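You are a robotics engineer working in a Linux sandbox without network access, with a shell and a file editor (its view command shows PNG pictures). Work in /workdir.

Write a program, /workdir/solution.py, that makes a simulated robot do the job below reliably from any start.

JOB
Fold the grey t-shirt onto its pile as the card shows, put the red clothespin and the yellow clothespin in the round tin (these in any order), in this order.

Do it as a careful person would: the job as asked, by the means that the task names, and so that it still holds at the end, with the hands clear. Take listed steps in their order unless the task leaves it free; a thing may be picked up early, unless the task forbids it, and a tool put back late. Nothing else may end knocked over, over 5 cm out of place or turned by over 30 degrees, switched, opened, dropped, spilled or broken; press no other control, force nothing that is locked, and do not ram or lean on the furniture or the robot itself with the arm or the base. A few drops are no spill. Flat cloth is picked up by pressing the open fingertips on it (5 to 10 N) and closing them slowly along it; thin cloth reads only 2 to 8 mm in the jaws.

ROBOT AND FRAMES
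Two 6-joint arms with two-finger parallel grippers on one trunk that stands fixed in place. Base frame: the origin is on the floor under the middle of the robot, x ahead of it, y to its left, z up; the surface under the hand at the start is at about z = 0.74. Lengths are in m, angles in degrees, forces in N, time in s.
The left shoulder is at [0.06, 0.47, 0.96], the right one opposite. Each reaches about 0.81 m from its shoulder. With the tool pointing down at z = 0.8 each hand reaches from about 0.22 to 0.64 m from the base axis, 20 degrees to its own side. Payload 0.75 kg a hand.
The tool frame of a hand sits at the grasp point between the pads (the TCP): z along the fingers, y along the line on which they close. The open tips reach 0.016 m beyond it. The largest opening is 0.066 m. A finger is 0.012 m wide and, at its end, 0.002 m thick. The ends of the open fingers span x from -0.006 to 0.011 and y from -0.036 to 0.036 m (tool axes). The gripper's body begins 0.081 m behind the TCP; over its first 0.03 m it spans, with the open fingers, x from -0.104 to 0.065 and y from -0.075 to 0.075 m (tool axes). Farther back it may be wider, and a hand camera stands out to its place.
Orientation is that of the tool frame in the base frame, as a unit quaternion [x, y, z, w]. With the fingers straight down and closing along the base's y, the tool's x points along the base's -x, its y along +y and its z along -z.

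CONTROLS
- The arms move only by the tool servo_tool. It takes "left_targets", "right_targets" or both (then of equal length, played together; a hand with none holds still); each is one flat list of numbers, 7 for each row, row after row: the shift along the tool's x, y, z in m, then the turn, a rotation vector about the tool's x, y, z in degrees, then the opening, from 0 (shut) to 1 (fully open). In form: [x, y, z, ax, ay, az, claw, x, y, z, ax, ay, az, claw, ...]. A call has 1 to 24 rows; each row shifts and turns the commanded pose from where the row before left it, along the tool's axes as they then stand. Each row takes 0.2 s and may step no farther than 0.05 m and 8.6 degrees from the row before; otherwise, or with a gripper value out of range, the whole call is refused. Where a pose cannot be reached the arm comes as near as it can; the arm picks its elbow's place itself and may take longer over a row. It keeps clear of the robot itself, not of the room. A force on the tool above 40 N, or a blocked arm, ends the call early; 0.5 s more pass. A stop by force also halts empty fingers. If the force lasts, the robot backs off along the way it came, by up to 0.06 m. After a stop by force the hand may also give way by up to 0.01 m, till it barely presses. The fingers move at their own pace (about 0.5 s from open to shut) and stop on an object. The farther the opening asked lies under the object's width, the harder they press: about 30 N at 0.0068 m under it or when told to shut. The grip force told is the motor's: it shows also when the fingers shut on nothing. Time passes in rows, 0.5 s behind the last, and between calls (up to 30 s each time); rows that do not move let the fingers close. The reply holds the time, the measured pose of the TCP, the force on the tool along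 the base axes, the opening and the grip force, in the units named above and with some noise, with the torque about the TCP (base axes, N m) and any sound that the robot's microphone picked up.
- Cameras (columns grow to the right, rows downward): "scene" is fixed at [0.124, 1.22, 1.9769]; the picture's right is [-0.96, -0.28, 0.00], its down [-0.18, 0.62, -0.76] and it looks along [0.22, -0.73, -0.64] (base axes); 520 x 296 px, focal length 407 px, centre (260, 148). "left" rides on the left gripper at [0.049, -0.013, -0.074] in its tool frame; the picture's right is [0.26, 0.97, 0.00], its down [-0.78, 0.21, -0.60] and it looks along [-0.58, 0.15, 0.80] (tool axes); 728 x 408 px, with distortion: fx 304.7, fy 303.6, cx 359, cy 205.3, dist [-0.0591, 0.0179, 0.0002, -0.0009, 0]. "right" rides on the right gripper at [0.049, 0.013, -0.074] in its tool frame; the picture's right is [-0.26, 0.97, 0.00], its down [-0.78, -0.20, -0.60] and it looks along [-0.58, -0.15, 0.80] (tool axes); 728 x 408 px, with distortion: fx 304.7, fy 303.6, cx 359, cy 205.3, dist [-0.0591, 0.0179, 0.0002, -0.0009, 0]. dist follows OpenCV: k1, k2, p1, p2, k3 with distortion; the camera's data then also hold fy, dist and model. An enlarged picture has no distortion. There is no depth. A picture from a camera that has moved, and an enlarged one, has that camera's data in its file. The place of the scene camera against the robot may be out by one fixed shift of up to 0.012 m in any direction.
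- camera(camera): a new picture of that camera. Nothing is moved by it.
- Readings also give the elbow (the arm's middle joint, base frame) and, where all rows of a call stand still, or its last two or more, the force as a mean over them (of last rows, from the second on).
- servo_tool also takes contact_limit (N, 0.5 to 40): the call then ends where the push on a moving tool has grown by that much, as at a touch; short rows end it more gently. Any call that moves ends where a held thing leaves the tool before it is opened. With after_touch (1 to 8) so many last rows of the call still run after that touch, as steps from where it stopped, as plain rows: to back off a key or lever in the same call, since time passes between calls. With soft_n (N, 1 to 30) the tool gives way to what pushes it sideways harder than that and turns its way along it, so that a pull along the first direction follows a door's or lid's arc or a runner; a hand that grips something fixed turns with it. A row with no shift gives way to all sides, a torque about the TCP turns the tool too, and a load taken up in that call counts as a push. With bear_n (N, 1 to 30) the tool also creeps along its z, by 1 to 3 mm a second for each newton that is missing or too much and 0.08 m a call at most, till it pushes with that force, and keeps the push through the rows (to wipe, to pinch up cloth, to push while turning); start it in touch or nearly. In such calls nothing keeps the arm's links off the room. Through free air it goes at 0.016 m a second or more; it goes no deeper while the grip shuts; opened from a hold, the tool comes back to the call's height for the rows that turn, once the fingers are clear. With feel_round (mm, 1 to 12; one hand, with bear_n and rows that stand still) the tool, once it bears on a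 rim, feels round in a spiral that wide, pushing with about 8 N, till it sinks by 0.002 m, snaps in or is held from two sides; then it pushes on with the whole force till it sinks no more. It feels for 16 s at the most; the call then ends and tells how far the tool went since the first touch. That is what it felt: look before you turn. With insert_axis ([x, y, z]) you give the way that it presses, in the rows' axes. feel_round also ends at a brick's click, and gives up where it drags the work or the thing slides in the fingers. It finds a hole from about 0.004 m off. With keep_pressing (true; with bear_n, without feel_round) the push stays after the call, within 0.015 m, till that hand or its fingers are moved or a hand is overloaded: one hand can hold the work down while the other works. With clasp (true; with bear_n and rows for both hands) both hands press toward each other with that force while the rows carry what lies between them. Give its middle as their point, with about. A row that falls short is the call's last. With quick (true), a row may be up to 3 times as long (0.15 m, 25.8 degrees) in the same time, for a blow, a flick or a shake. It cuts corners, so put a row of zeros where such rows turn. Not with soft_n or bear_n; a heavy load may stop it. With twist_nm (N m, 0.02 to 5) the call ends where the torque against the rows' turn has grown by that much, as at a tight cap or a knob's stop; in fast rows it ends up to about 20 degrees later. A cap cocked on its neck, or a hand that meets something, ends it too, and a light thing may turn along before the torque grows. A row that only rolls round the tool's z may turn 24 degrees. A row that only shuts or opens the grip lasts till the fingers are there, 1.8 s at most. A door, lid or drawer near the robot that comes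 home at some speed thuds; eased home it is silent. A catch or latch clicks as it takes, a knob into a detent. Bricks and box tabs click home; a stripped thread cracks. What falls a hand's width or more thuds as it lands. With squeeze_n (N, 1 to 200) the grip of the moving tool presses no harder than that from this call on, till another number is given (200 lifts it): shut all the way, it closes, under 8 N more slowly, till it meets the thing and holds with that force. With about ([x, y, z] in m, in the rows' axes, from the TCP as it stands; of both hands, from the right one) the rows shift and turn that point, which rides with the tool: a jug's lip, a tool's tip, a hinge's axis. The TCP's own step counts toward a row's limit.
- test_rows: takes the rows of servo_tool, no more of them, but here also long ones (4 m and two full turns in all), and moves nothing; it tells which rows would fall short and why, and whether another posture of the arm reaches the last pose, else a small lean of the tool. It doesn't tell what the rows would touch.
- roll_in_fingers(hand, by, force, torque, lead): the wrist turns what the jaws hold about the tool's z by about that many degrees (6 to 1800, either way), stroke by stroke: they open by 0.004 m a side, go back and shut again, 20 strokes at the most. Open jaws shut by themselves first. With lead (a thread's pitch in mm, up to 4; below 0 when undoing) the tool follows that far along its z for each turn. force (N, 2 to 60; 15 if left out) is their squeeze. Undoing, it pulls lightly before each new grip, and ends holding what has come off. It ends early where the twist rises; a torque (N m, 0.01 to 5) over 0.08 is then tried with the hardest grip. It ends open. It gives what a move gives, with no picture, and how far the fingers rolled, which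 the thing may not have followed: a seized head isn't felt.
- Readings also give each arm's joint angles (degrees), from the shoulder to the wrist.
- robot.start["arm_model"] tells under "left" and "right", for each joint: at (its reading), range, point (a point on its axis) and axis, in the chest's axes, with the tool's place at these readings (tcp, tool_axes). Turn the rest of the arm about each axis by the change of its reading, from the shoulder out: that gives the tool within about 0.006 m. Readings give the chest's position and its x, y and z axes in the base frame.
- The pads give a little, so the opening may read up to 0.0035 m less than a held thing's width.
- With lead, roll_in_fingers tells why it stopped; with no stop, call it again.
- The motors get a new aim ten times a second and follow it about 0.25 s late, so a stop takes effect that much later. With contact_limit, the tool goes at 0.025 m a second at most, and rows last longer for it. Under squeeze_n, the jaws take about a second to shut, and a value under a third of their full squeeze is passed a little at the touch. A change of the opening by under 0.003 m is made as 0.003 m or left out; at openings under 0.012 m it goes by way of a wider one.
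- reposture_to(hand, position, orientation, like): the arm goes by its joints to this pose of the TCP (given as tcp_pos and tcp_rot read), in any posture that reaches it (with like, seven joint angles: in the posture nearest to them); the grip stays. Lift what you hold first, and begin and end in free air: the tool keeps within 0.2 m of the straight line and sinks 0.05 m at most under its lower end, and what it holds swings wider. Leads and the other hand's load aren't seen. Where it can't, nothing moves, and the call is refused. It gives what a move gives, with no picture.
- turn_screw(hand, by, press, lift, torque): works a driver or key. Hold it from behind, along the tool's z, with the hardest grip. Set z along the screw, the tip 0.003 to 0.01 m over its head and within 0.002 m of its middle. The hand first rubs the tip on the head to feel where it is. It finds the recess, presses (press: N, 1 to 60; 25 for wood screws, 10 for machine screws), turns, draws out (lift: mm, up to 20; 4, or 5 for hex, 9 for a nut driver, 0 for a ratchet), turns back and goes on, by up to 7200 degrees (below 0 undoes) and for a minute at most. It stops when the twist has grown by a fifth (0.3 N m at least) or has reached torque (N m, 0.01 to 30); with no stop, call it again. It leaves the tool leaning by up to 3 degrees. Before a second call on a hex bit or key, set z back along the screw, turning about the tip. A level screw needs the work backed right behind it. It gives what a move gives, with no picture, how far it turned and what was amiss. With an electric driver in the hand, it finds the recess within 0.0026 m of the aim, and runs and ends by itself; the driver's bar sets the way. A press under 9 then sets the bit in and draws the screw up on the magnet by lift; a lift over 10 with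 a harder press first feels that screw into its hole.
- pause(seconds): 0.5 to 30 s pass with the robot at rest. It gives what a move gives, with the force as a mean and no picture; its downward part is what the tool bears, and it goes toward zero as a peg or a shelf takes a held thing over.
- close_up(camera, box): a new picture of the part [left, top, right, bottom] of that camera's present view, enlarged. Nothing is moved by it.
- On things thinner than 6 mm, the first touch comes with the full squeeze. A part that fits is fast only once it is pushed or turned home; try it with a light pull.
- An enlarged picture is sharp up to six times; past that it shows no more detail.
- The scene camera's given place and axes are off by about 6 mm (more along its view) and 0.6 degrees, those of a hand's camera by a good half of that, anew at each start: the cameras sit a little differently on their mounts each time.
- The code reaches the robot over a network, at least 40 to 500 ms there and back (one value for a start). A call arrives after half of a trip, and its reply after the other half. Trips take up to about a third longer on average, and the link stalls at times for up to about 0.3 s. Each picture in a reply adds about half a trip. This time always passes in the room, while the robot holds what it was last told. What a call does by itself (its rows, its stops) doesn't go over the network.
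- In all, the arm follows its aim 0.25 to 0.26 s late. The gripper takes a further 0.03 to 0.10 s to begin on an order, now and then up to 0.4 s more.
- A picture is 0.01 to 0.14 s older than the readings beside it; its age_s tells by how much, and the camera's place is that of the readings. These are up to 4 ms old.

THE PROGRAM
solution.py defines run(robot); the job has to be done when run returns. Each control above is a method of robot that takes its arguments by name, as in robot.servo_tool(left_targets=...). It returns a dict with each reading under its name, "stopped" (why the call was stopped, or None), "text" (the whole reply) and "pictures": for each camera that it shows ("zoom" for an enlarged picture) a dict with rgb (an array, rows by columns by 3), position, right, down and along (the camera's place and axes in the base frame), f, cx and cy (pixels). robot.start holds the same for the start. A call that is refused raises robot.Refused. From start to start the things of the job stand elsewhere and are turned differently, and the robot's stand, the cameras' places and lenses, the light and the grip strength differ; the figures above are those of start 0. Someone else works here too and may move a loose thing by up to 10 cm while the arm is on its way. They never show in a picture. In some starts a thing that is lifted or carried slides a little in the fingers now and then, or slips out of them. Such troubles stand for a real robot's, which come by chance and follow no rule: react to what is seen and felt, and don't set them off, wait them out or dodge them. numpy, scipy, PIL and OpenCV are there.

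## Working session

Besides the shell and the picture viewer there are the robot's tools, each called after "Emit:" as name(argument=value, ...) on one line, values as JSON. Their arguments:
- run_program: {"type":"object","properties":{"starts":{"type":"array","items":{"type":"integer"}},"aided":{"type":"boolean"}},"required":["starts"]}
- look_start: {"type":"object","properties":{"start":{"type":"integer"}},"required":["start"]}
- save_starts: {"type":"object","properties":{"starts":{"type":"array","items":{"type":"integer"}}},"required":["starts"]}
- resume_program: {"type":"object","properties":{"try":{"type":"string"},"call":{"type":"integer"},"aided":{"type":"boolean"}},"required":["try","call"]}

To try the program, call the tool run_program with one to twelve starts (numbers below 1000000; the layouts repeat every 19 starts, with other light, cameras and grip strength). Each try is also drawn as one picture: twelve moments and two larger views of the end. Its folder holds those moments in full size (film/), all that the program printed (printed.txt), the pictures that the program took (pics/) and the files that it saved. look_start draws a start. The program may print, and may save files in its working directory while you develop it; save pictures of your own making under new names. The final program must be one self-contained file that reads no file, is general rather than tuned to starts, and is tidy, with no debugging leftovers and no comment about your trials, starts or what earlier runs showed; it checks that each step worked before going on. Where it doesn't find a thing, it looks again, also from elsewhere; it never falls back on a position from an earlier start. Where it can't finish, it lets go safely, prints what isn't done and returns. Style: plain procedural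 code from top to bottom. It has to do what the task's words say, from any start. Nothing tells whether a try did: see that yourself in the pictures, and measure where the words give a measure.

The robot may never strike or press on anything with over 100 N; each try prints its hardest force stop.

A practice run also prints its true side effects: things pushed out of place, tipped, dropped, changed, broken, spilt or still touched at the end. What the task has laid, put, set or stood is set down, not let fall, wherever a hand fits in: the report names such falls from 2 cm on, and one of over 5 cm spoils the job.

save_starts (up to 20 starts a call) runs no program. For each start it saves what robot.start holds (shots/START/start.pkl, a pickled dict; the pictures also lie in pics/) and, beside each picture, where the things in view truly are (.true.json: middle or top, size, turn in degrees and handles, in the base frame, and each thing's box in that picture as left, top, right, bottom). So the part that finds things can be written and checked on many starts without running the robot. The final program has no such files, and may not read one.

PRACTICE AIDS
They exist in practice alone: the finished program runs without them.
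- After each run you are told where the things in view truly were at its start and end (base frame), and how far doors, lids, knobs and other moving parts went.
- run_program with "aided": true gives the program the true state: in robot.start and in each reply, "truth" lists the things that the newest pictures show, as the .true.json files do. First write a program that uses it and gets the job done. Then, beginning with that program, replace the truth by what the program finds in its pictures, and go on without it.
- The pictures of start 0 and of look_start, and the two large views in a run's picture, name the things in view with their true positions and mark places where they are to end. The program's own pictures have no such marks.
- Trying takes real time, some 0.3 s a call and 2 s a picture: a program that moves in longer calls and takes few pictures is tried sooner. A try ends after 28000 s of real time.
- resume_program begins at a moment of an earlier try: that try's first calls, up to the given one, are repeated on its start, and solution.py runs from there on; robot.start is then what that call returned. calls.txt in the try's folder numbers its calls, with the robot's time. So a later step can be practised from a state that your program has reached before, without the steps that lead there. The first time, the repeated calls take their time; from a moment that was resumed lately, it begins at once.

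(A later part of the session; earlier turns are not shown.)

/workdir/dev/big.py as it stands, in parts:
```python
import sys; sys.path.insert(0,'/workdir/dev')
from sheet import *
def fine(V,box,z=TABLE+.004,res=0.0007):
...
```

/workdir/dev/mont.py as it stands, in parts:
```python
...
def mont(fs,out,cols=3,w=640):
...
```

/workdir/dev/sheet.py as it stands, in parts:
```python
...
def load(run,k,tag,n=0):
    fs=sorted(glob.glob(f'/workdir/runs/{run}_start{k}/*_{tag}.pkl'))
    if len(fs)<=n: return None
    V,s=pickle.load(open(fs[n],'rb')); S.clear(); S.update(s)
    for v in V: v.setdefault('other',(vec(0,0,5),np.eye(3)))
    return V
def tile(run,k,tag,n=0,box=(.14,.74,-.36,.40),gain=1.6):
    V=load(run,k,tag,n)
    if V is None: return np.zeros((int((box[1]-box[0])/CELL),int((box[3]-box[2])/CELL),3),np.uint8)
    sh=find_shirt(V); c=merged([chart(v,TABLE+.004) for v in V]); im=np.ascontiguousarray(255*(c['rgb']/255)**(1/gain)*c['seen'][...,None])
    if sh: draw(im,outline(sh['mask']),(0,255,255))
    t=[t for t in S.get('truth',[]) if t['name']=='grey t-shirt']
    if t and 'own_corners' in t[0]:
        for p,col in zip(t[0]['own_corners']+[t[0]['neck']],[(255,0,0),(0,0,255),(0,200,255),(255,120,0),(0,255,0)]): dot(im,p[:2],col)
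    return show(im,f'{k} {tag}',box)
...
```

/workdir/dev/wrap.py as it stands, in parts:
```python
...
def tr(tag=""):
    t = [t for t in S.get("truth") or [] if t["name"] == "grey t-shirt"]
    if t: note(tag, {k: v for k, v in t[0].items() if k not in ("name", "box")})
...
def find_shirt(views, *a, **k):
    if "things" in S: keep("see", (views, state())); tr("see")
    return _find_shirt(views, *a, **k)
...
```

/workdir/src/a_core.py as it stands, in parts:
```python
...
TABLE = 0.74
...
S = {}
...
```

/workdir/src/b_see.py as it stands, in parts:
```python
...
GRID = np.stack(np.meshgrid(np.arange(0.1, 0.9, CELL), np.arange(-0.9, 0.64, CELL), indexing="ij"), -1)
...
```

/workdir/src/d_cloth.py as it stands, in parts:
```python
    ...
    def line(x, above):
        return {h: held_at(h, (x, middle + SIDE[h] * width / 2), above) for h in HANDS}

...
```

View /workdir/v/a.png

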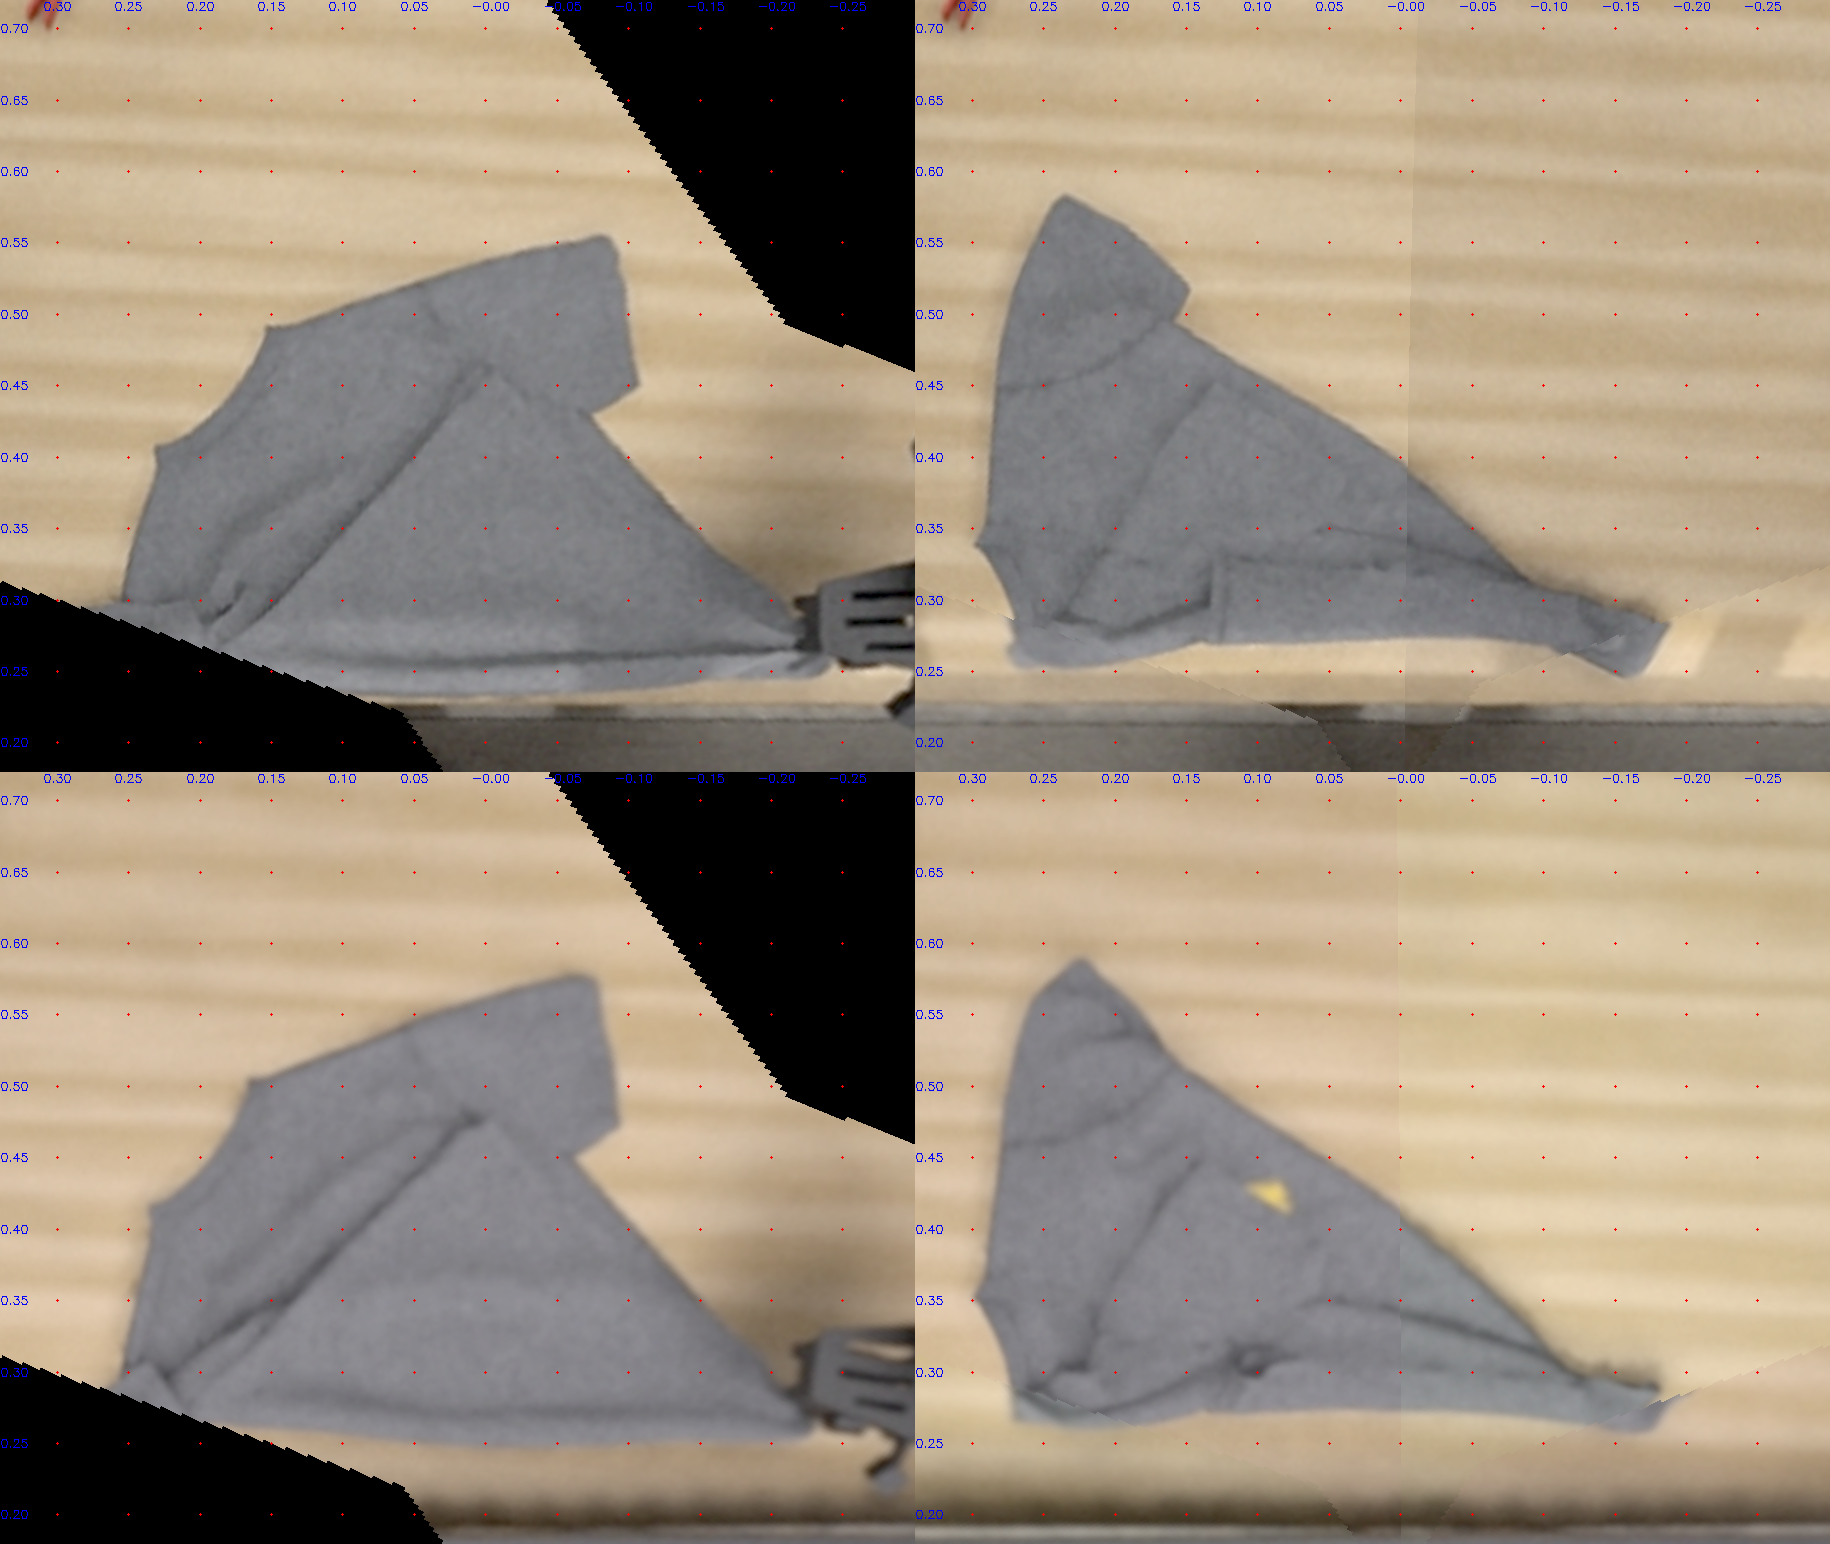

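```bash
cd /workdir; cat > dev/big2.py <<'E'
import sys; sys.path.insert(0,'/workdir/dev')
from big import *
box=eval(sys.argv[1]); res=float(sys.argv[2]); cols=int(sys.argv[3]); ims=[]
for a in sys.argv[4:]:
    r,k,t,*n=a.split(':'); V=load(r,k,t,int(n[0]) if n else 0)
    if V is None: continue
    b=box
    if len(box)==1:
        sh=find_shirt(V); m=GRID[sh['mask']].mean(0) if t!='pile' else S['pile']['middle']; b=(m[0]-box[0],m[0]+box[0],m[1]-box[0],m[1]+box[0])
    im=fine(V,b,res=res,z=TABLE+(.004 if t!='pile' else .055))
    tt=[t for t in S.get('truth',[]) if t['name']=='grey t-shirt']
    if tt and 'own_corners' in tt[0]:
        for p,col in zip(tt[0]['own_corners']+[tt[0]['neck']],[(255,0,0),(0,0,255),(0,200,255),(255,120,0),(0,255,0)]): cv2.circle(im,(int((b[3]-p[1])/res),int((b[1]-p[0])/res)),4,col[::-1],-1)
    cv2.putText(im,a,(40,30),0,.6,(0,0,255),2); ims.append(im)
mont(ims,'/workdir/v/a.png',cols,ims[0].shape[1])
E
python dev/big2.py "(0.16,)" 0.00055 3 009:15:see:1 009:18:see:1 009:14:see:1; cp v/a.png v/b.png; python dev/big2.py "(.19,.70,-.29,.33)" 0.00105 3 009:5:see:{5,6,7,8,9,10} 009:14:see:5 009:15:see:5 009:10:see:5; grep "see {" runs/009_start15/notes.txt | sed -n 2p
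```

```text
#67 t=117 real=175 see {'centre': [0.487, -0.145, 0.766], 'corners': [[0.547, -0.265, 0.77], [0.579, -0.067, 0.743], [0.416, -0.013, 0.748], [0.386, -0.224, 0.745]], 'top_z': 0.82, 'own_corners': [[0.446, -0.188, 0.746], [0.452, -0.134, 0.742], [0.51, -0.171, 0.741], [0.428, -0.011, 0.747]], 'lies_open': 0.2, 'neck': [0.509, -0.094, 0.742]}
```

View /workdir/v/b.png

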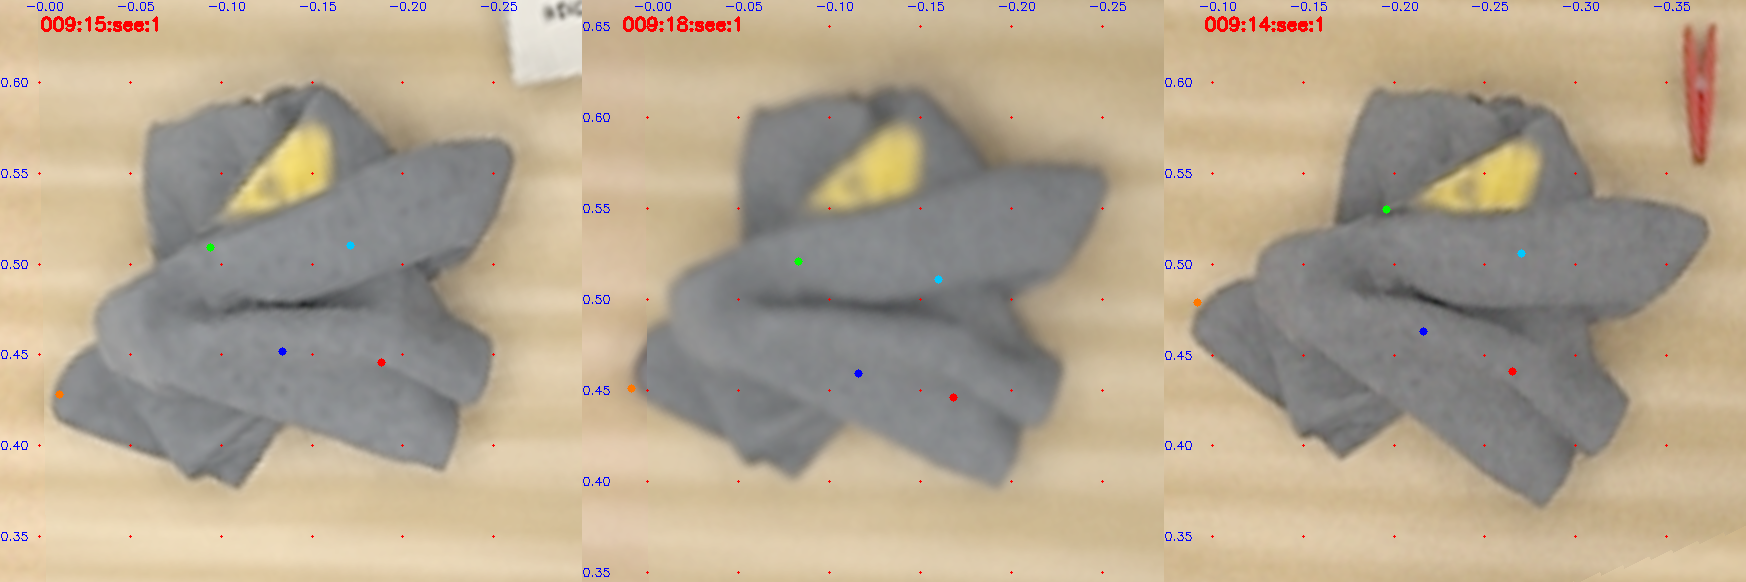

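View /workdir/v/a.png

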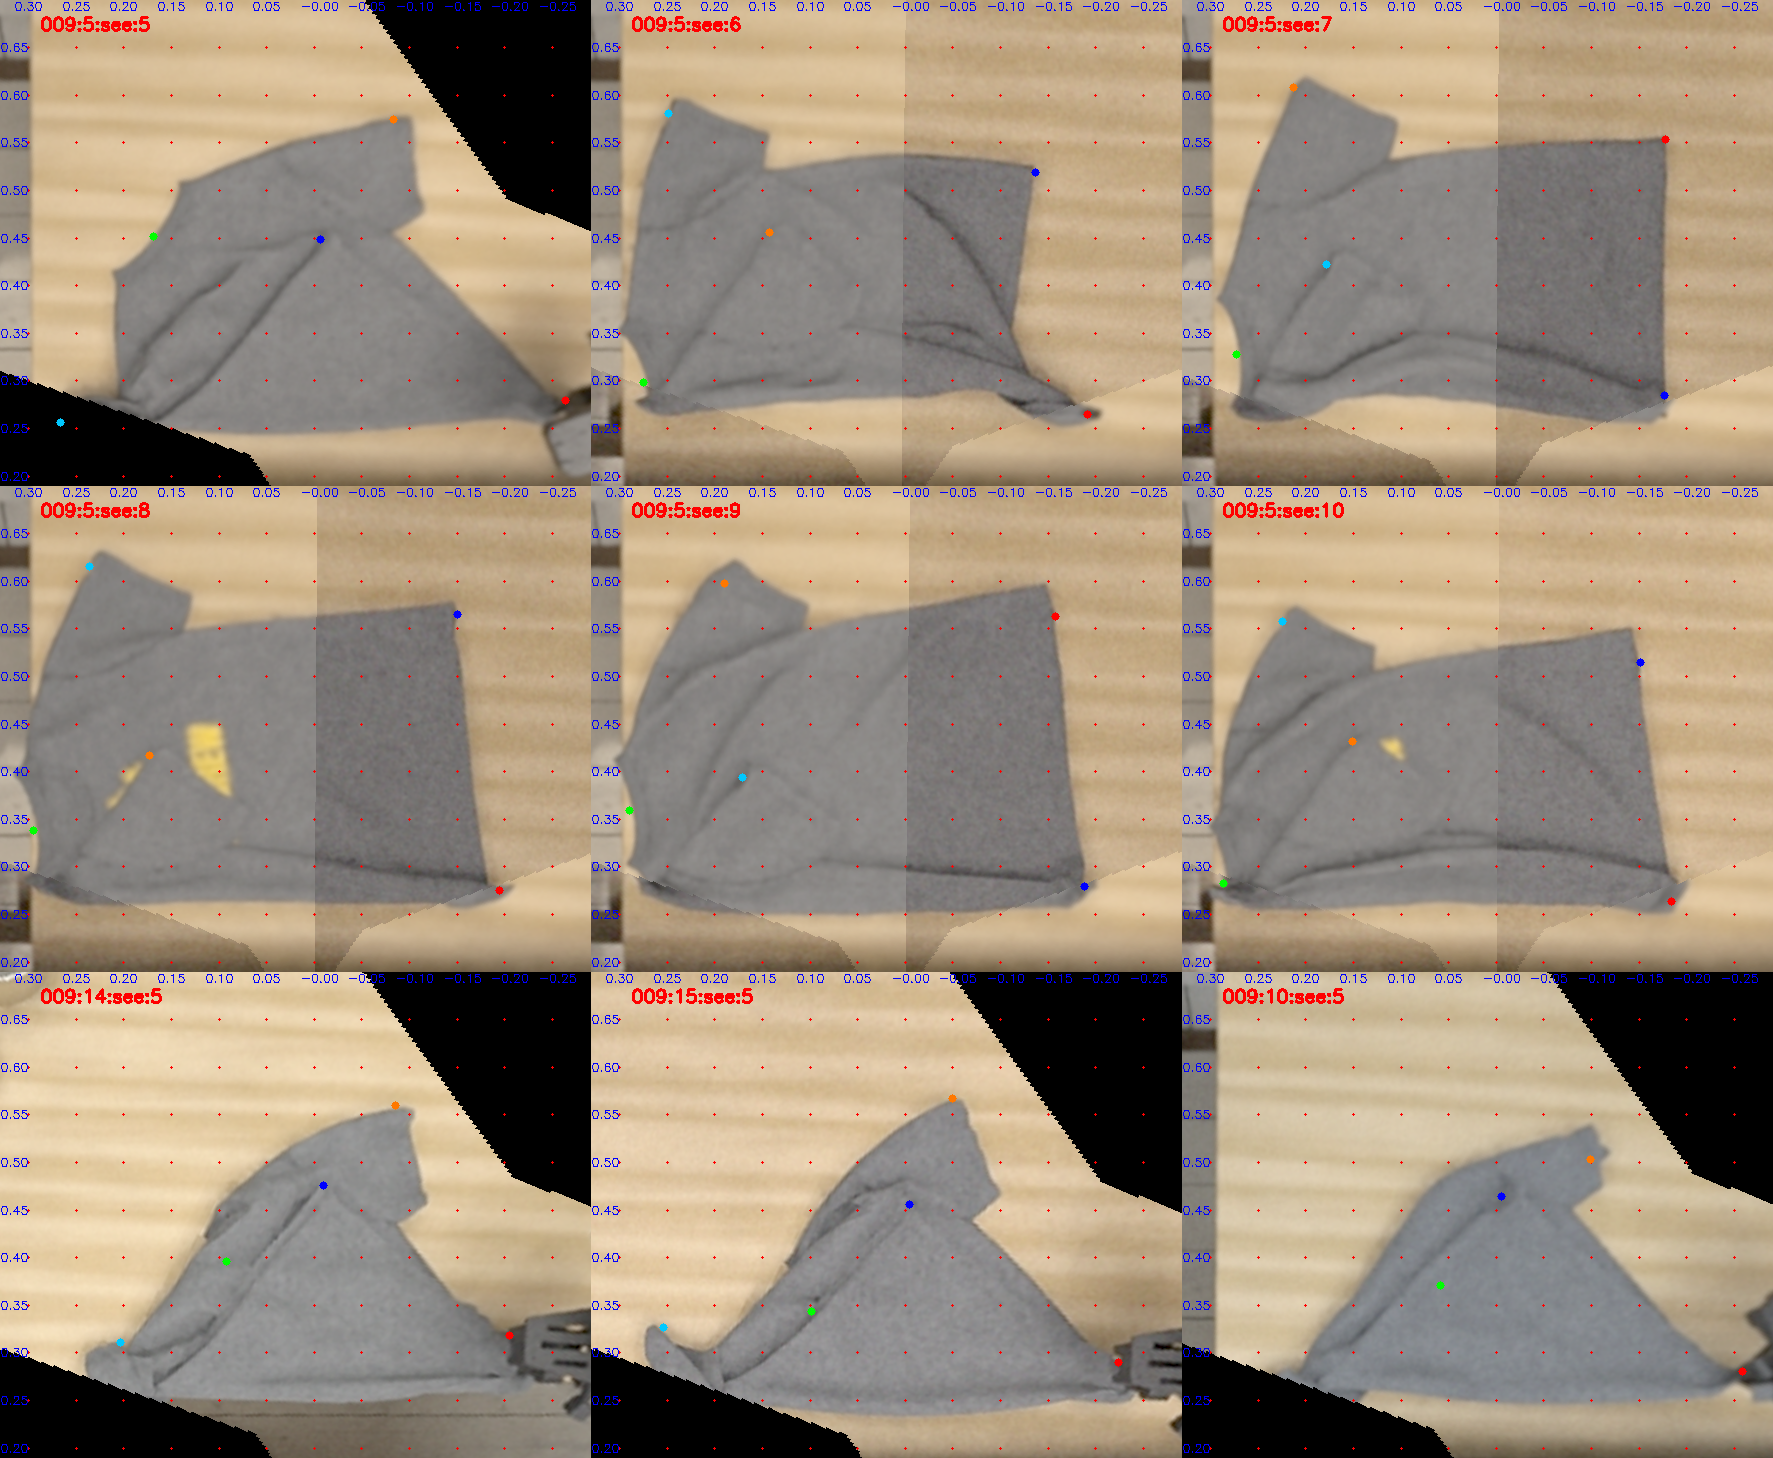

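```bash
cd /workdir
python dev/big2.py "(.19,.70,-.29,.33)" 0.00105 3 009:{15,17,18}:see:3 009:{15,17,18}:see:4 009:{0,2,8}:see:3; ls runs/007_start0; python - <<'E'
import glob,re,ast,numpy as np
rows=[]
for f in sorted(glob.glob('/workdir/runs/009_start*/notes.txt')):
    for l in open(f):
        if ' see {' in l:
            d=ast.literal_eval(l[l.index('{'):]); 
            if 'own_corners' not in d or d['lies_open']<0.55: continue
            c=np.array(d['own_corners']); n=np.array(d['neck']); L=lambda a,b:round(float(np.linalg.norm(a-b)),3)
            print(f[18:31],l[:5],d['lies_open'],'hem',L(c[0],c[1]),'sideA',L(c[0],c[3]),'sideB',L(c[1],c[2]),'tips',L(c[2],c[3]),'neck-tips',L(n,c[3]),L(n,c[2]),'neck-hems',L(n,c[0]),L(n,c[1]),'diag',L(c[0],c[2]),L(c[1],c[3]),'top',d['top_z'])
E
```

```text
066_heap.pkl
073_tail.pkl
083_diag.pkl
085_diag2.pkl
096_lay1.pkl
107_lay2.pkl
calls.txt
film
film.png
log.pkl
notes.txt
pics
printed.txt
solution.py
start0/notes. #89 t 0.7 hem 0.228 sideA 0.283 sideB 0.348 tips 0.413 neck-tips 0.236 0.269 neck-hems 0.267 0.494 diag 0.189 0.455 top 0.773
start0/notes. #98 t 0.65 hem 0.346 sideA 0.324 sideB 0.287 tips 0.434 neck-tips 0.262 0.218 neck-hems 0.259 0.269 diag 0.464 0.521 top 0.774
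start0/notes. #176  0.57 hem 0.237 sideA 0.371 sideB 0.358 tips 0.307 neck-tips 0.037 0.277 neck-hems 0.336 0.461 diag 0.128 0.496 top 0.774
start1/notes. #93 t 0.61 hem 0.313 sideA 0.318 sideB 0.318 tips 0.425 neck-tips 0.21 0.279 neck-hems 0.194 0.478 diag 0.109 0.489 top 0.774
start1/notes. #101  0.65 hem 0.312 sideA 0.272 sideB 0.299 tips 0.461 neck-tips 0.253 0.236 neck-hems 0.232 0.264 diag 0.453 0.493 top 0.778
start10/notes #100  0.64 hem 0.175 sideA 0.312 sideB 0.348 tips 0.441 neck-tips 0.211 0.285 neck-hems 0.33 0.48 diag 0.304 0.486 top 0.779
start10/notes #108  0.67 hem 0.346 sideA 0.296 sideB 0.303 tips 0.457 neck-tips 0.26 0.226 neck-hems 0.275 0.275 diag 0.485 0.51 top 0.781
start10/notes #156  0.86 hem 0.306 sideA 0.39 sideB 0.359 tips 0.338 neck-tips 0.133 0.243 neck-hems 0.477 0.48 diag 0.512 0.475 top 0.769
start10/notes #168  0.76 hem 0.28 sideA 0.363 sideB 0.375 tips 0.178 neck-tips 0.261 0.143 neck-hems 0.479 0.467 diag 0.338 0.507 top 0.772
start10/notes #180  0.69 hem 0.252 sideA 0.358 sideB 0.368 tips 0.163 neck-tips 0.192 0.277 neck-hems 0.462 0.476 diag 0.503 0.295 top 0.776
start11/notes #112  0.55 hem 0.299 sideA 0.389 sideB 0.324 tips 0.487 neck-tips 0.242 0.279 neck-hems 0.202 0.462 diag 0.102 0.539 top 0.786
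start11/notes #120  0.62 hem 0.334 sideA 0.296 sideB 0.305 tips 0.419 neck-tips 0.215 0.25 neck-hems 0.292 0.307 diag 0.497 0.431 top 0.769
start11/notes #129  0.59 hem 0.32 sideA 0.366 sideB 0.326 tips 0.444 neck-tips 0.29 0.165 neck-hems 0.478 0.192 diag 0.544 0.134 top 0.772
start14/notes #84 t 0.69 hem 0.265 sideA 0.311 sideB 0.367 tips 0.448 neck-tips 0.215 0.287 neck-hems 0.224 0.478 diag 0.17 0.474 top 0.771
start14/notes #92 t 0.61 hem 0.288 sideA 0.332 sideB 0.234 tips 0.44 neck-tips 0.247 0.228 neck-hems 0.231 0.243 diag 0.423 0.479 top 0.771
start14/notes #153  0.64 hem 0.286 sideA 0.373 sideB 0.287 tips 0.409 neck-tips 0.287 0.175 neck-hems 0.488 0.222 diag 0.467 0.15 top 0.781
start14/notes #161  0.64 hem 0.333 sideA 0.253 sideB 0.307 tips 0.461 neck-tips 0.242 0.239 neck-hems 0.274 0.267 diag 0.484 0.468 top 0.776
start15/notes #86 t 0.66 hem 0.315 sideA 0.334 sideB 0.373 tips 0.465 neck-tips 0.238 0.282 neck-hems 0.199 0.493 diag 0.141 0.501 top 0.771
start15/notes #95 t 0.67 hem 0.302 sideA 0.35 sideB 0.262 tips 0.44 neck-tips 0.271 0.206 neck-hems 0.277 0.231 diag 0.461 0.487 top 0.776
start17/notes #96 t 0.65 hem 0.285 sideA 0.31 sideB 0.375 tips 0.455 neck-tips 0.222 0.287 neck-hems 0.215 0.49 diag 0.171 0.49 top 0.769
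start17/notes #104  0.66 hem 0.324 sideA 0.356 sideB 0.283 tips 0.434 neck-tips 0.249 0.221 neck-hems 0.284 0.27 diag 0.476 0.504 top 0.771
start17/notes #113  0.58 hem 0.277 sideA 0.3 sideB 0.353 tips 0.467 neck-tips 0.282 0.201 neck-hems 0.431 0.186 diag 0.524 0.119 top 0.774
start18/notes #83 t 0.64 hem 0.294 sideA 0.322 sideB 0.365 tips 0.442 neck-tips 0.223 0.279 neck-hems 0.216 0.491 diag 0.137 0.488 top 0.774
start18/notes #92 t 0.66 hem 0.335 sideA 0.319 sideB 0.293 tips 0.42 neck-tips 0.233 0.221 neck-hems 0.272 0.277 diag 0.472 0.495 top 0.777
start18/notes #101  0.58 hem 0.287 sideA 0.32 sideB 0.372 tips 0.495 neck-tips 0.285 0.242 neck-hems 0.44 0.186 diag 0.516 0.126 top 0.773
start18/notes #138  0.79 hem 0.224 sideA 0.371 sideB 0.348 tips 0.321 neck-tips 0.114 0.275 neck-hems 0.475 0.427 diag 0.517 0.363 top 0.772
start18/notes #150  0.66 hem 0.237 sideA 0.39 sideB 0.336 tips 0.151 neck-tips 0.264 0.152 neck-hems 0.494 0.411 diag 0.358 0.449 top 0.774
start18/notes #162  0.75 hem 0.267 sideA 0.377 sideB 0.391 tips 0.199 neck-tips 0.184 0.283 neck-hems 0.489 0.473 diag 0.556 0.295 top 0.769
start18/notes #174  0.68 hem 0.264 sideA 0.36 sideB 0.365 tips 0.066 neck-tips 0.183 0.16 neck-hems 0.495 0.458 diag 0.343 0.419 top 0.772
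start18/notes #186  0.76 hem 0.283 sideA 0.373 sideB 0.387 tips 0.19 neck-tips 0.179 0.283 neck-hems 0.486 0.501 diag 0.533 0.326 top 0.77
start2/notes. #94 t 0.61 hem 0.319 sideA 0.309 sideB 0.344 tips 0.419 neck-tips 0.199 0.28 neck-hems 0.197 0.485 diag 0.112 0.48 top 0.775
start2/notes. #102  0.66 hem 0.317 sideA 0.285 sideB 0.276 tips 0.468 neck-tips 0.253 0.238 neck-hems 0.249 0.256 diag 0.465 0.487 top 0.781
start4/notes. #94 t 0.64 hem 0.166 sideA 0.323 sideB 0.333 tips 0.438 neck-tips 0.217 0.281 neck-hems 0.329 0.477 diag 0.281 0.488 top 0.781
start4/notes. #102  0.65 hem 0.311 sideA 0.267 sideB 0.291 tips 0.451 neck-tips 0.259 0.229 neck-hems 0.187 0.273 diag 0.405 0.518 top 0.783
start5/notes. #100  0.64 hem 0.302 sideA 0.305 sideB 0.296 tips 0.407 neck-tips 0.229 0.275 neck-hems 0.201 0.494 diag 0.104 0.496 top 0.774
start5/notes. #109  0.63 hem 0.339 sideA 0.333 sideB 0.299 tips 0.447 neck-tips 0.267 0.227 neck-hems 0.257 0.275 diag 0.469 0.532 top 0.778
start5/notes. #119  0.59 hem 0.308 sideA 0.348 sideB 0.334 tips 0.474 neck-tips 0.28 0.22 neck-hems 0.467 0.177 diag 0.531 0.149 top 0.795
start5/notes. #129  0.62 hem 0.26 sideA 0.385 sideB 0.391 tips 0.164 neck-tips 0.206 0.284 neck-hems 0.468 0.468 diag 0.542 0.287 top 0.775
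start5/notes. #141  0.73 hem 0.268 sideA 0.395 sideB 0.381 tips 0.19 neck-tips 0.286 0.134 neck-hems 0.504 0.452 diag 0.379 0.506 top 0.776
start5/notes. #152  0.8 hem 0.294 sideA 0.394 sideB 0.389 tips 0.208 neck-tips 0.145 0.283 neck-hems 0.494 0.5 diag 0.548 0.355 top 0.768
start5/notes. #163  0.81 hem 0.286 sideA 0.35 sideB 0.377 tips 0.205 neck-tips 0.259 0.125 neck-hems 0.492 0.485 diag 0.37 0.495 top 0.768
start5/notes. #174  0.69 hem 0.253 sideA 0.375 sideB 0.378 tips 0.146 neck-tips 0.201 0.282 neck-hems 0.47 0.495 diag 0.503 0.313 top 0.772
start5/notes. #186  0.67 hem 0.25 sideA 0.345 sideB 0.377 tips 0.108 neck-tips 0.263 0.198 neck-hems 0.484 0.463 diag 0.31 0.465 top 0.771
start5/notes. #198  0.64 hem 0.231 sideA 0.385 sideB 0.35 tips 0.074 neck-tips 0.206 0.227 neck-hems 0.463 0.472 diag 0.454 0.304 top 0.777
start8/notes. #112  0.69 hem 0.27 sideA 0.329 sideB 0.373 tips 0.469 neck-tips 0.235 0.285 neck-hems 0.223 0.482 diag 0.172 0.491 top 0.772
start8/notes. #120  0.67 hem 0.288 sideA 0.315 sideB 0.292 tips 0.467 neck-tips 0.273 0.224 neck-hems 0.226 0.272 diag 0.424 0.523 top 0.777
```

View /workdir/v/a.png

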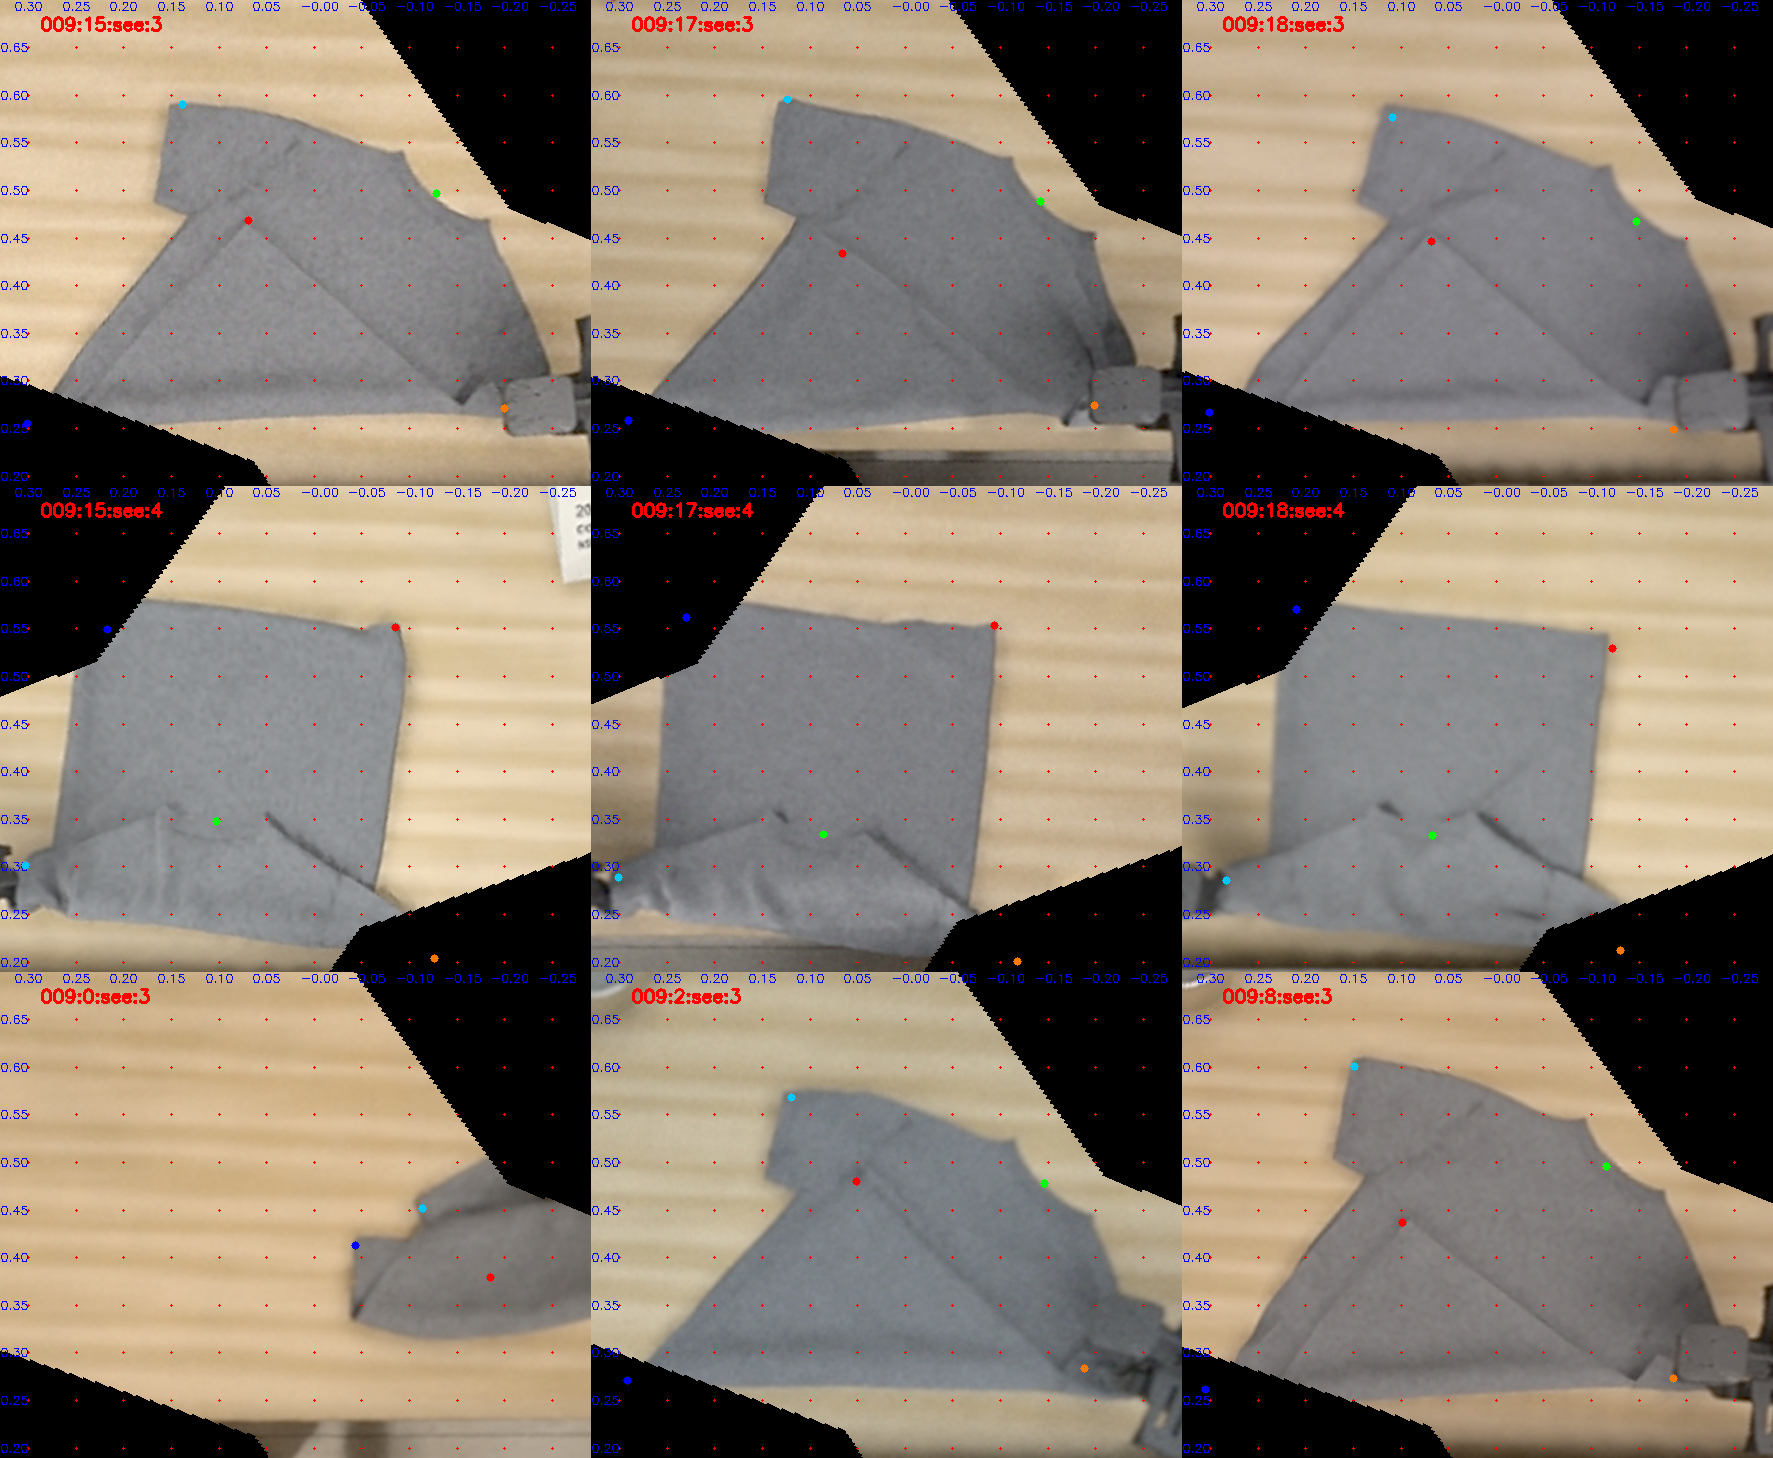

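```bash
cd /workdir; python - <<'E'
import pickle,glob,re,numpy as np
from scipy.spatial.transform import Rotation as Ro
SH={'left':np.array([.06,.47]),'right':np.array([.06,-.47])}
out=[]
for d in sorted(glob.glob('runs/009_start*')):
    L=pickle.load(open(d+'/log.pkl','rb')); prev=None
    for i,(n,a,r,t) in enumerate(L,1):
        if 't' not in r or 'left_tcp_pos' not in r: continue
        if n=='servo_tool':
            for h in SH:
                T=a.get(h+'_targets')
                if T and len(T)>=77 and len(T)<=91:
                    T=np.array(T).reshape(-1,7)
                    if T[0,6]>0.5 and T[-1,6]==0 and abs(T[8,6]-0.1)<.01:
                        R=Ro.from_quat(prev[h+'_tcp_rot']).as_matrix(); dz=(R@T[:3,:3].sum(0))[2]
                        p=np.array(prev[h+'_tcp_pos']); st=r['stopped'] or ''
                        m=re.search(r'row (\d+) \((\w+) hand\).*limit at (\d+)',st)
                        if m and m[2]==h: out.append((np.linalg.norm(p[:2]-SH[h]),h,d[9:],i,round(dz,4),p[2],'STOP',m[1],m[3],r[h+'_tcp_pos'][2],r[h+'_force'],prev[h+'_force']))
                        else: out.append((np.linalg.norm(p[:2]-SH[h]),h,d[9:],i,round(dz,4),p[2],prev[h+'_force']))
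        prev=r
for o in sorted(out):
    if o[0]<0.5 or 'STOP' in o: print('%.2f'%o[0],*o[1:])
print(len(out), np.percentile([o[4] for o in out if o[0]>.5],[5,50,95]))
E
```

```text
0.28 left start8 135 -0.0396 0.7831 STOP 4 40 0.7553 [-2.7, 3.1, -0.3] [1.9, -1.4, 3.5]
0.29 left start0 141 -0.0365 0.7835 STOP 5 54 0.7562 [-2.5, 0.7, 2.7] [1.2, -1.6, 4.9]
0.29 left start0 113 -0.0369 0.7837 STOP 5 66 0.758 [-2.5, 1.2, 5.9] [2.2, -1.7, 4.8]
0.30 left start11 159 -0.0354 0.7831 STOP 5 47 0.758 [-2.4, 1.5, 3.1] [1.4, -0.4, 4.5]
0.32 left start2 145 -0.0373 0.7849 STOP 5 53 0.7591 [-2.0, 0.7, 3.1] [1.2, -0.6, 4.4]
0.33 left start15 109 -0.0341 0.7832 [0.8, -1.5, 4.4]
0.35 left start5 189 -0.0358 0.781 STOP 5 47 0.7579 [0.7, -0.2, 3.6] [0.7, -1.1, 4.0]
0.35 left start1 121 -0.0382 0.7841 STOP 5 46 0.7578 [-0.5, -0.2, 3.4] [0.8, -2.2, 4.2]
0.35 left start17 125 -0.0397 0.7862 STOP 5 47 0.759 [1.2, -1.2, 2.0] [3.1, -0.5, 4.3]
0.35 left start5 177 -0.0366 0.7818 STOP 5 48 0.7579 [-0.5, 0.4, 2.8] [2.5, -2.5, 4.5]
0.36 left start14 107 -0.038 0.7834 STOP 9 44 0.7552 [-4.0, 3.8, 2.4] [0.7, -0.5, 4.5]
0.37 right start18 113 -0.0373 0.7815 STOP 7 48 0.7549 [-1.1, -1.1, -0.6] [1.4, 1.5, 4.8]
0.37 left start5 201 -0.0343 0.7795 [3.3, -0.5, 4.0]
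0.38 right start5 85 -0.0371 0.7835 [0.4, 0.6, 4.1]
0.38 left start17 178 -0.0344 0.7811 [1.2, 0.0, 4.2]
0.38 left start10 171 -0.0393 0.7875 [1.1, -0.8, 4.5]
0.38 left start18 189 -0.0357 0.7789 STOP 5 46 0.7588 [-2.4, 0.3, 3.7] [1.9, -1.3, 4.5]
0.39 left start18 165 -0.0366 0.7797 STOP 5 49 0.7586 [-3.5, 2.0, 3.3] [3.3, -2.3, 3.7]
0.39 left start4 123 -0.0424 0.79 [1.6, -1.6, 4.5]
0.39 left start10 183 -0.0357 0.7842 [0.7, -0.6, 4.6]
0.39 right start11 142 -0.0352 0.7799 [0.7, 2.4, 4.1]
0.39 left start18 130 -0.0374 0.7802 STOP 5 51 0.7636 [-1.0, 2.0, 2.6] [1.7, -1.5, 3.9]
0.39 right start2 124 -0.0383 0.7859 [1.2, 1.9, 4.6]
0.39 right start10 130 -0.0363 0.7841 STOP 6 46 0.7572 [-3.3, -4.5, -0.3] [1.2, 1.1, 3.9]
0.39 right start11 97 -0.0407 0.7851 STOP 6 44 0.7553 [2.5, 4.2, 1.3] [0.8, 0.7, 4.6]
0.40 left start5 132 -0.0406 0.7854 [1.9, 0.0, 4.3]
0.40 left start18 177 -0.0356 0.7787 STOP 6 47 0.7581 [-1.5, 0.3, 1.3] [2.2, -1.1, 4.3]
0.41 left start5 166 -0.0363 0.7813 [1.2, -0.4, 5.1]
0.41 left start18 153 -0.0372 0.7801 [2.4, -1.7, 3.4]
0.43 left start5 144 -0.0365 0.7815 [2.1, -1.1, 4.2]
0.44 left start8 197 -0.0355 0.7778 [1.2, -1.3, 3.6]
0.45 left start5 155 -0.0364 0.7813 [2.2, -1.0, 4.9]
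0.45 left start11 87 -0.039 0.7878 [2.4, -2.4, 4.2]
0.47 right start10 85 -0.0374 0.7855 [0.7, 0.8, 3.8]
0.47 left start0 178 -0.0364 0.7842 [2.0, -1.1, 4.0]
0.47 right start11 163 -0.0384 0.7829 [0.6, 0.6, 4.1]
0.48 left start10 148 -0.0416 0.7903 [0.6, -0.7, 4.4]
0.50 right start18 153 -0.0393 0.7819 [2.3, 1.4, 3.7]
0.50 left start18 141 -0.0351 0.7769 [2.2, 0.0, 4.3]
154 [-0.05028 -0.045   -0.03915]
```

```bash
cd /workdir; python - <<'E'
import sys; sys.path.insert(0,'/workdir/dev')
from sheet import *
ks='0,1,2,3,4,5,6,7,10,11'.split(',')
mont([tile('007',k,t,box=(.17,.75,-.34,.38)) for t in ('tail','diag') for k in ks],'/workdir/v/a.png',5,360)
E
```

```text
(no output)
```

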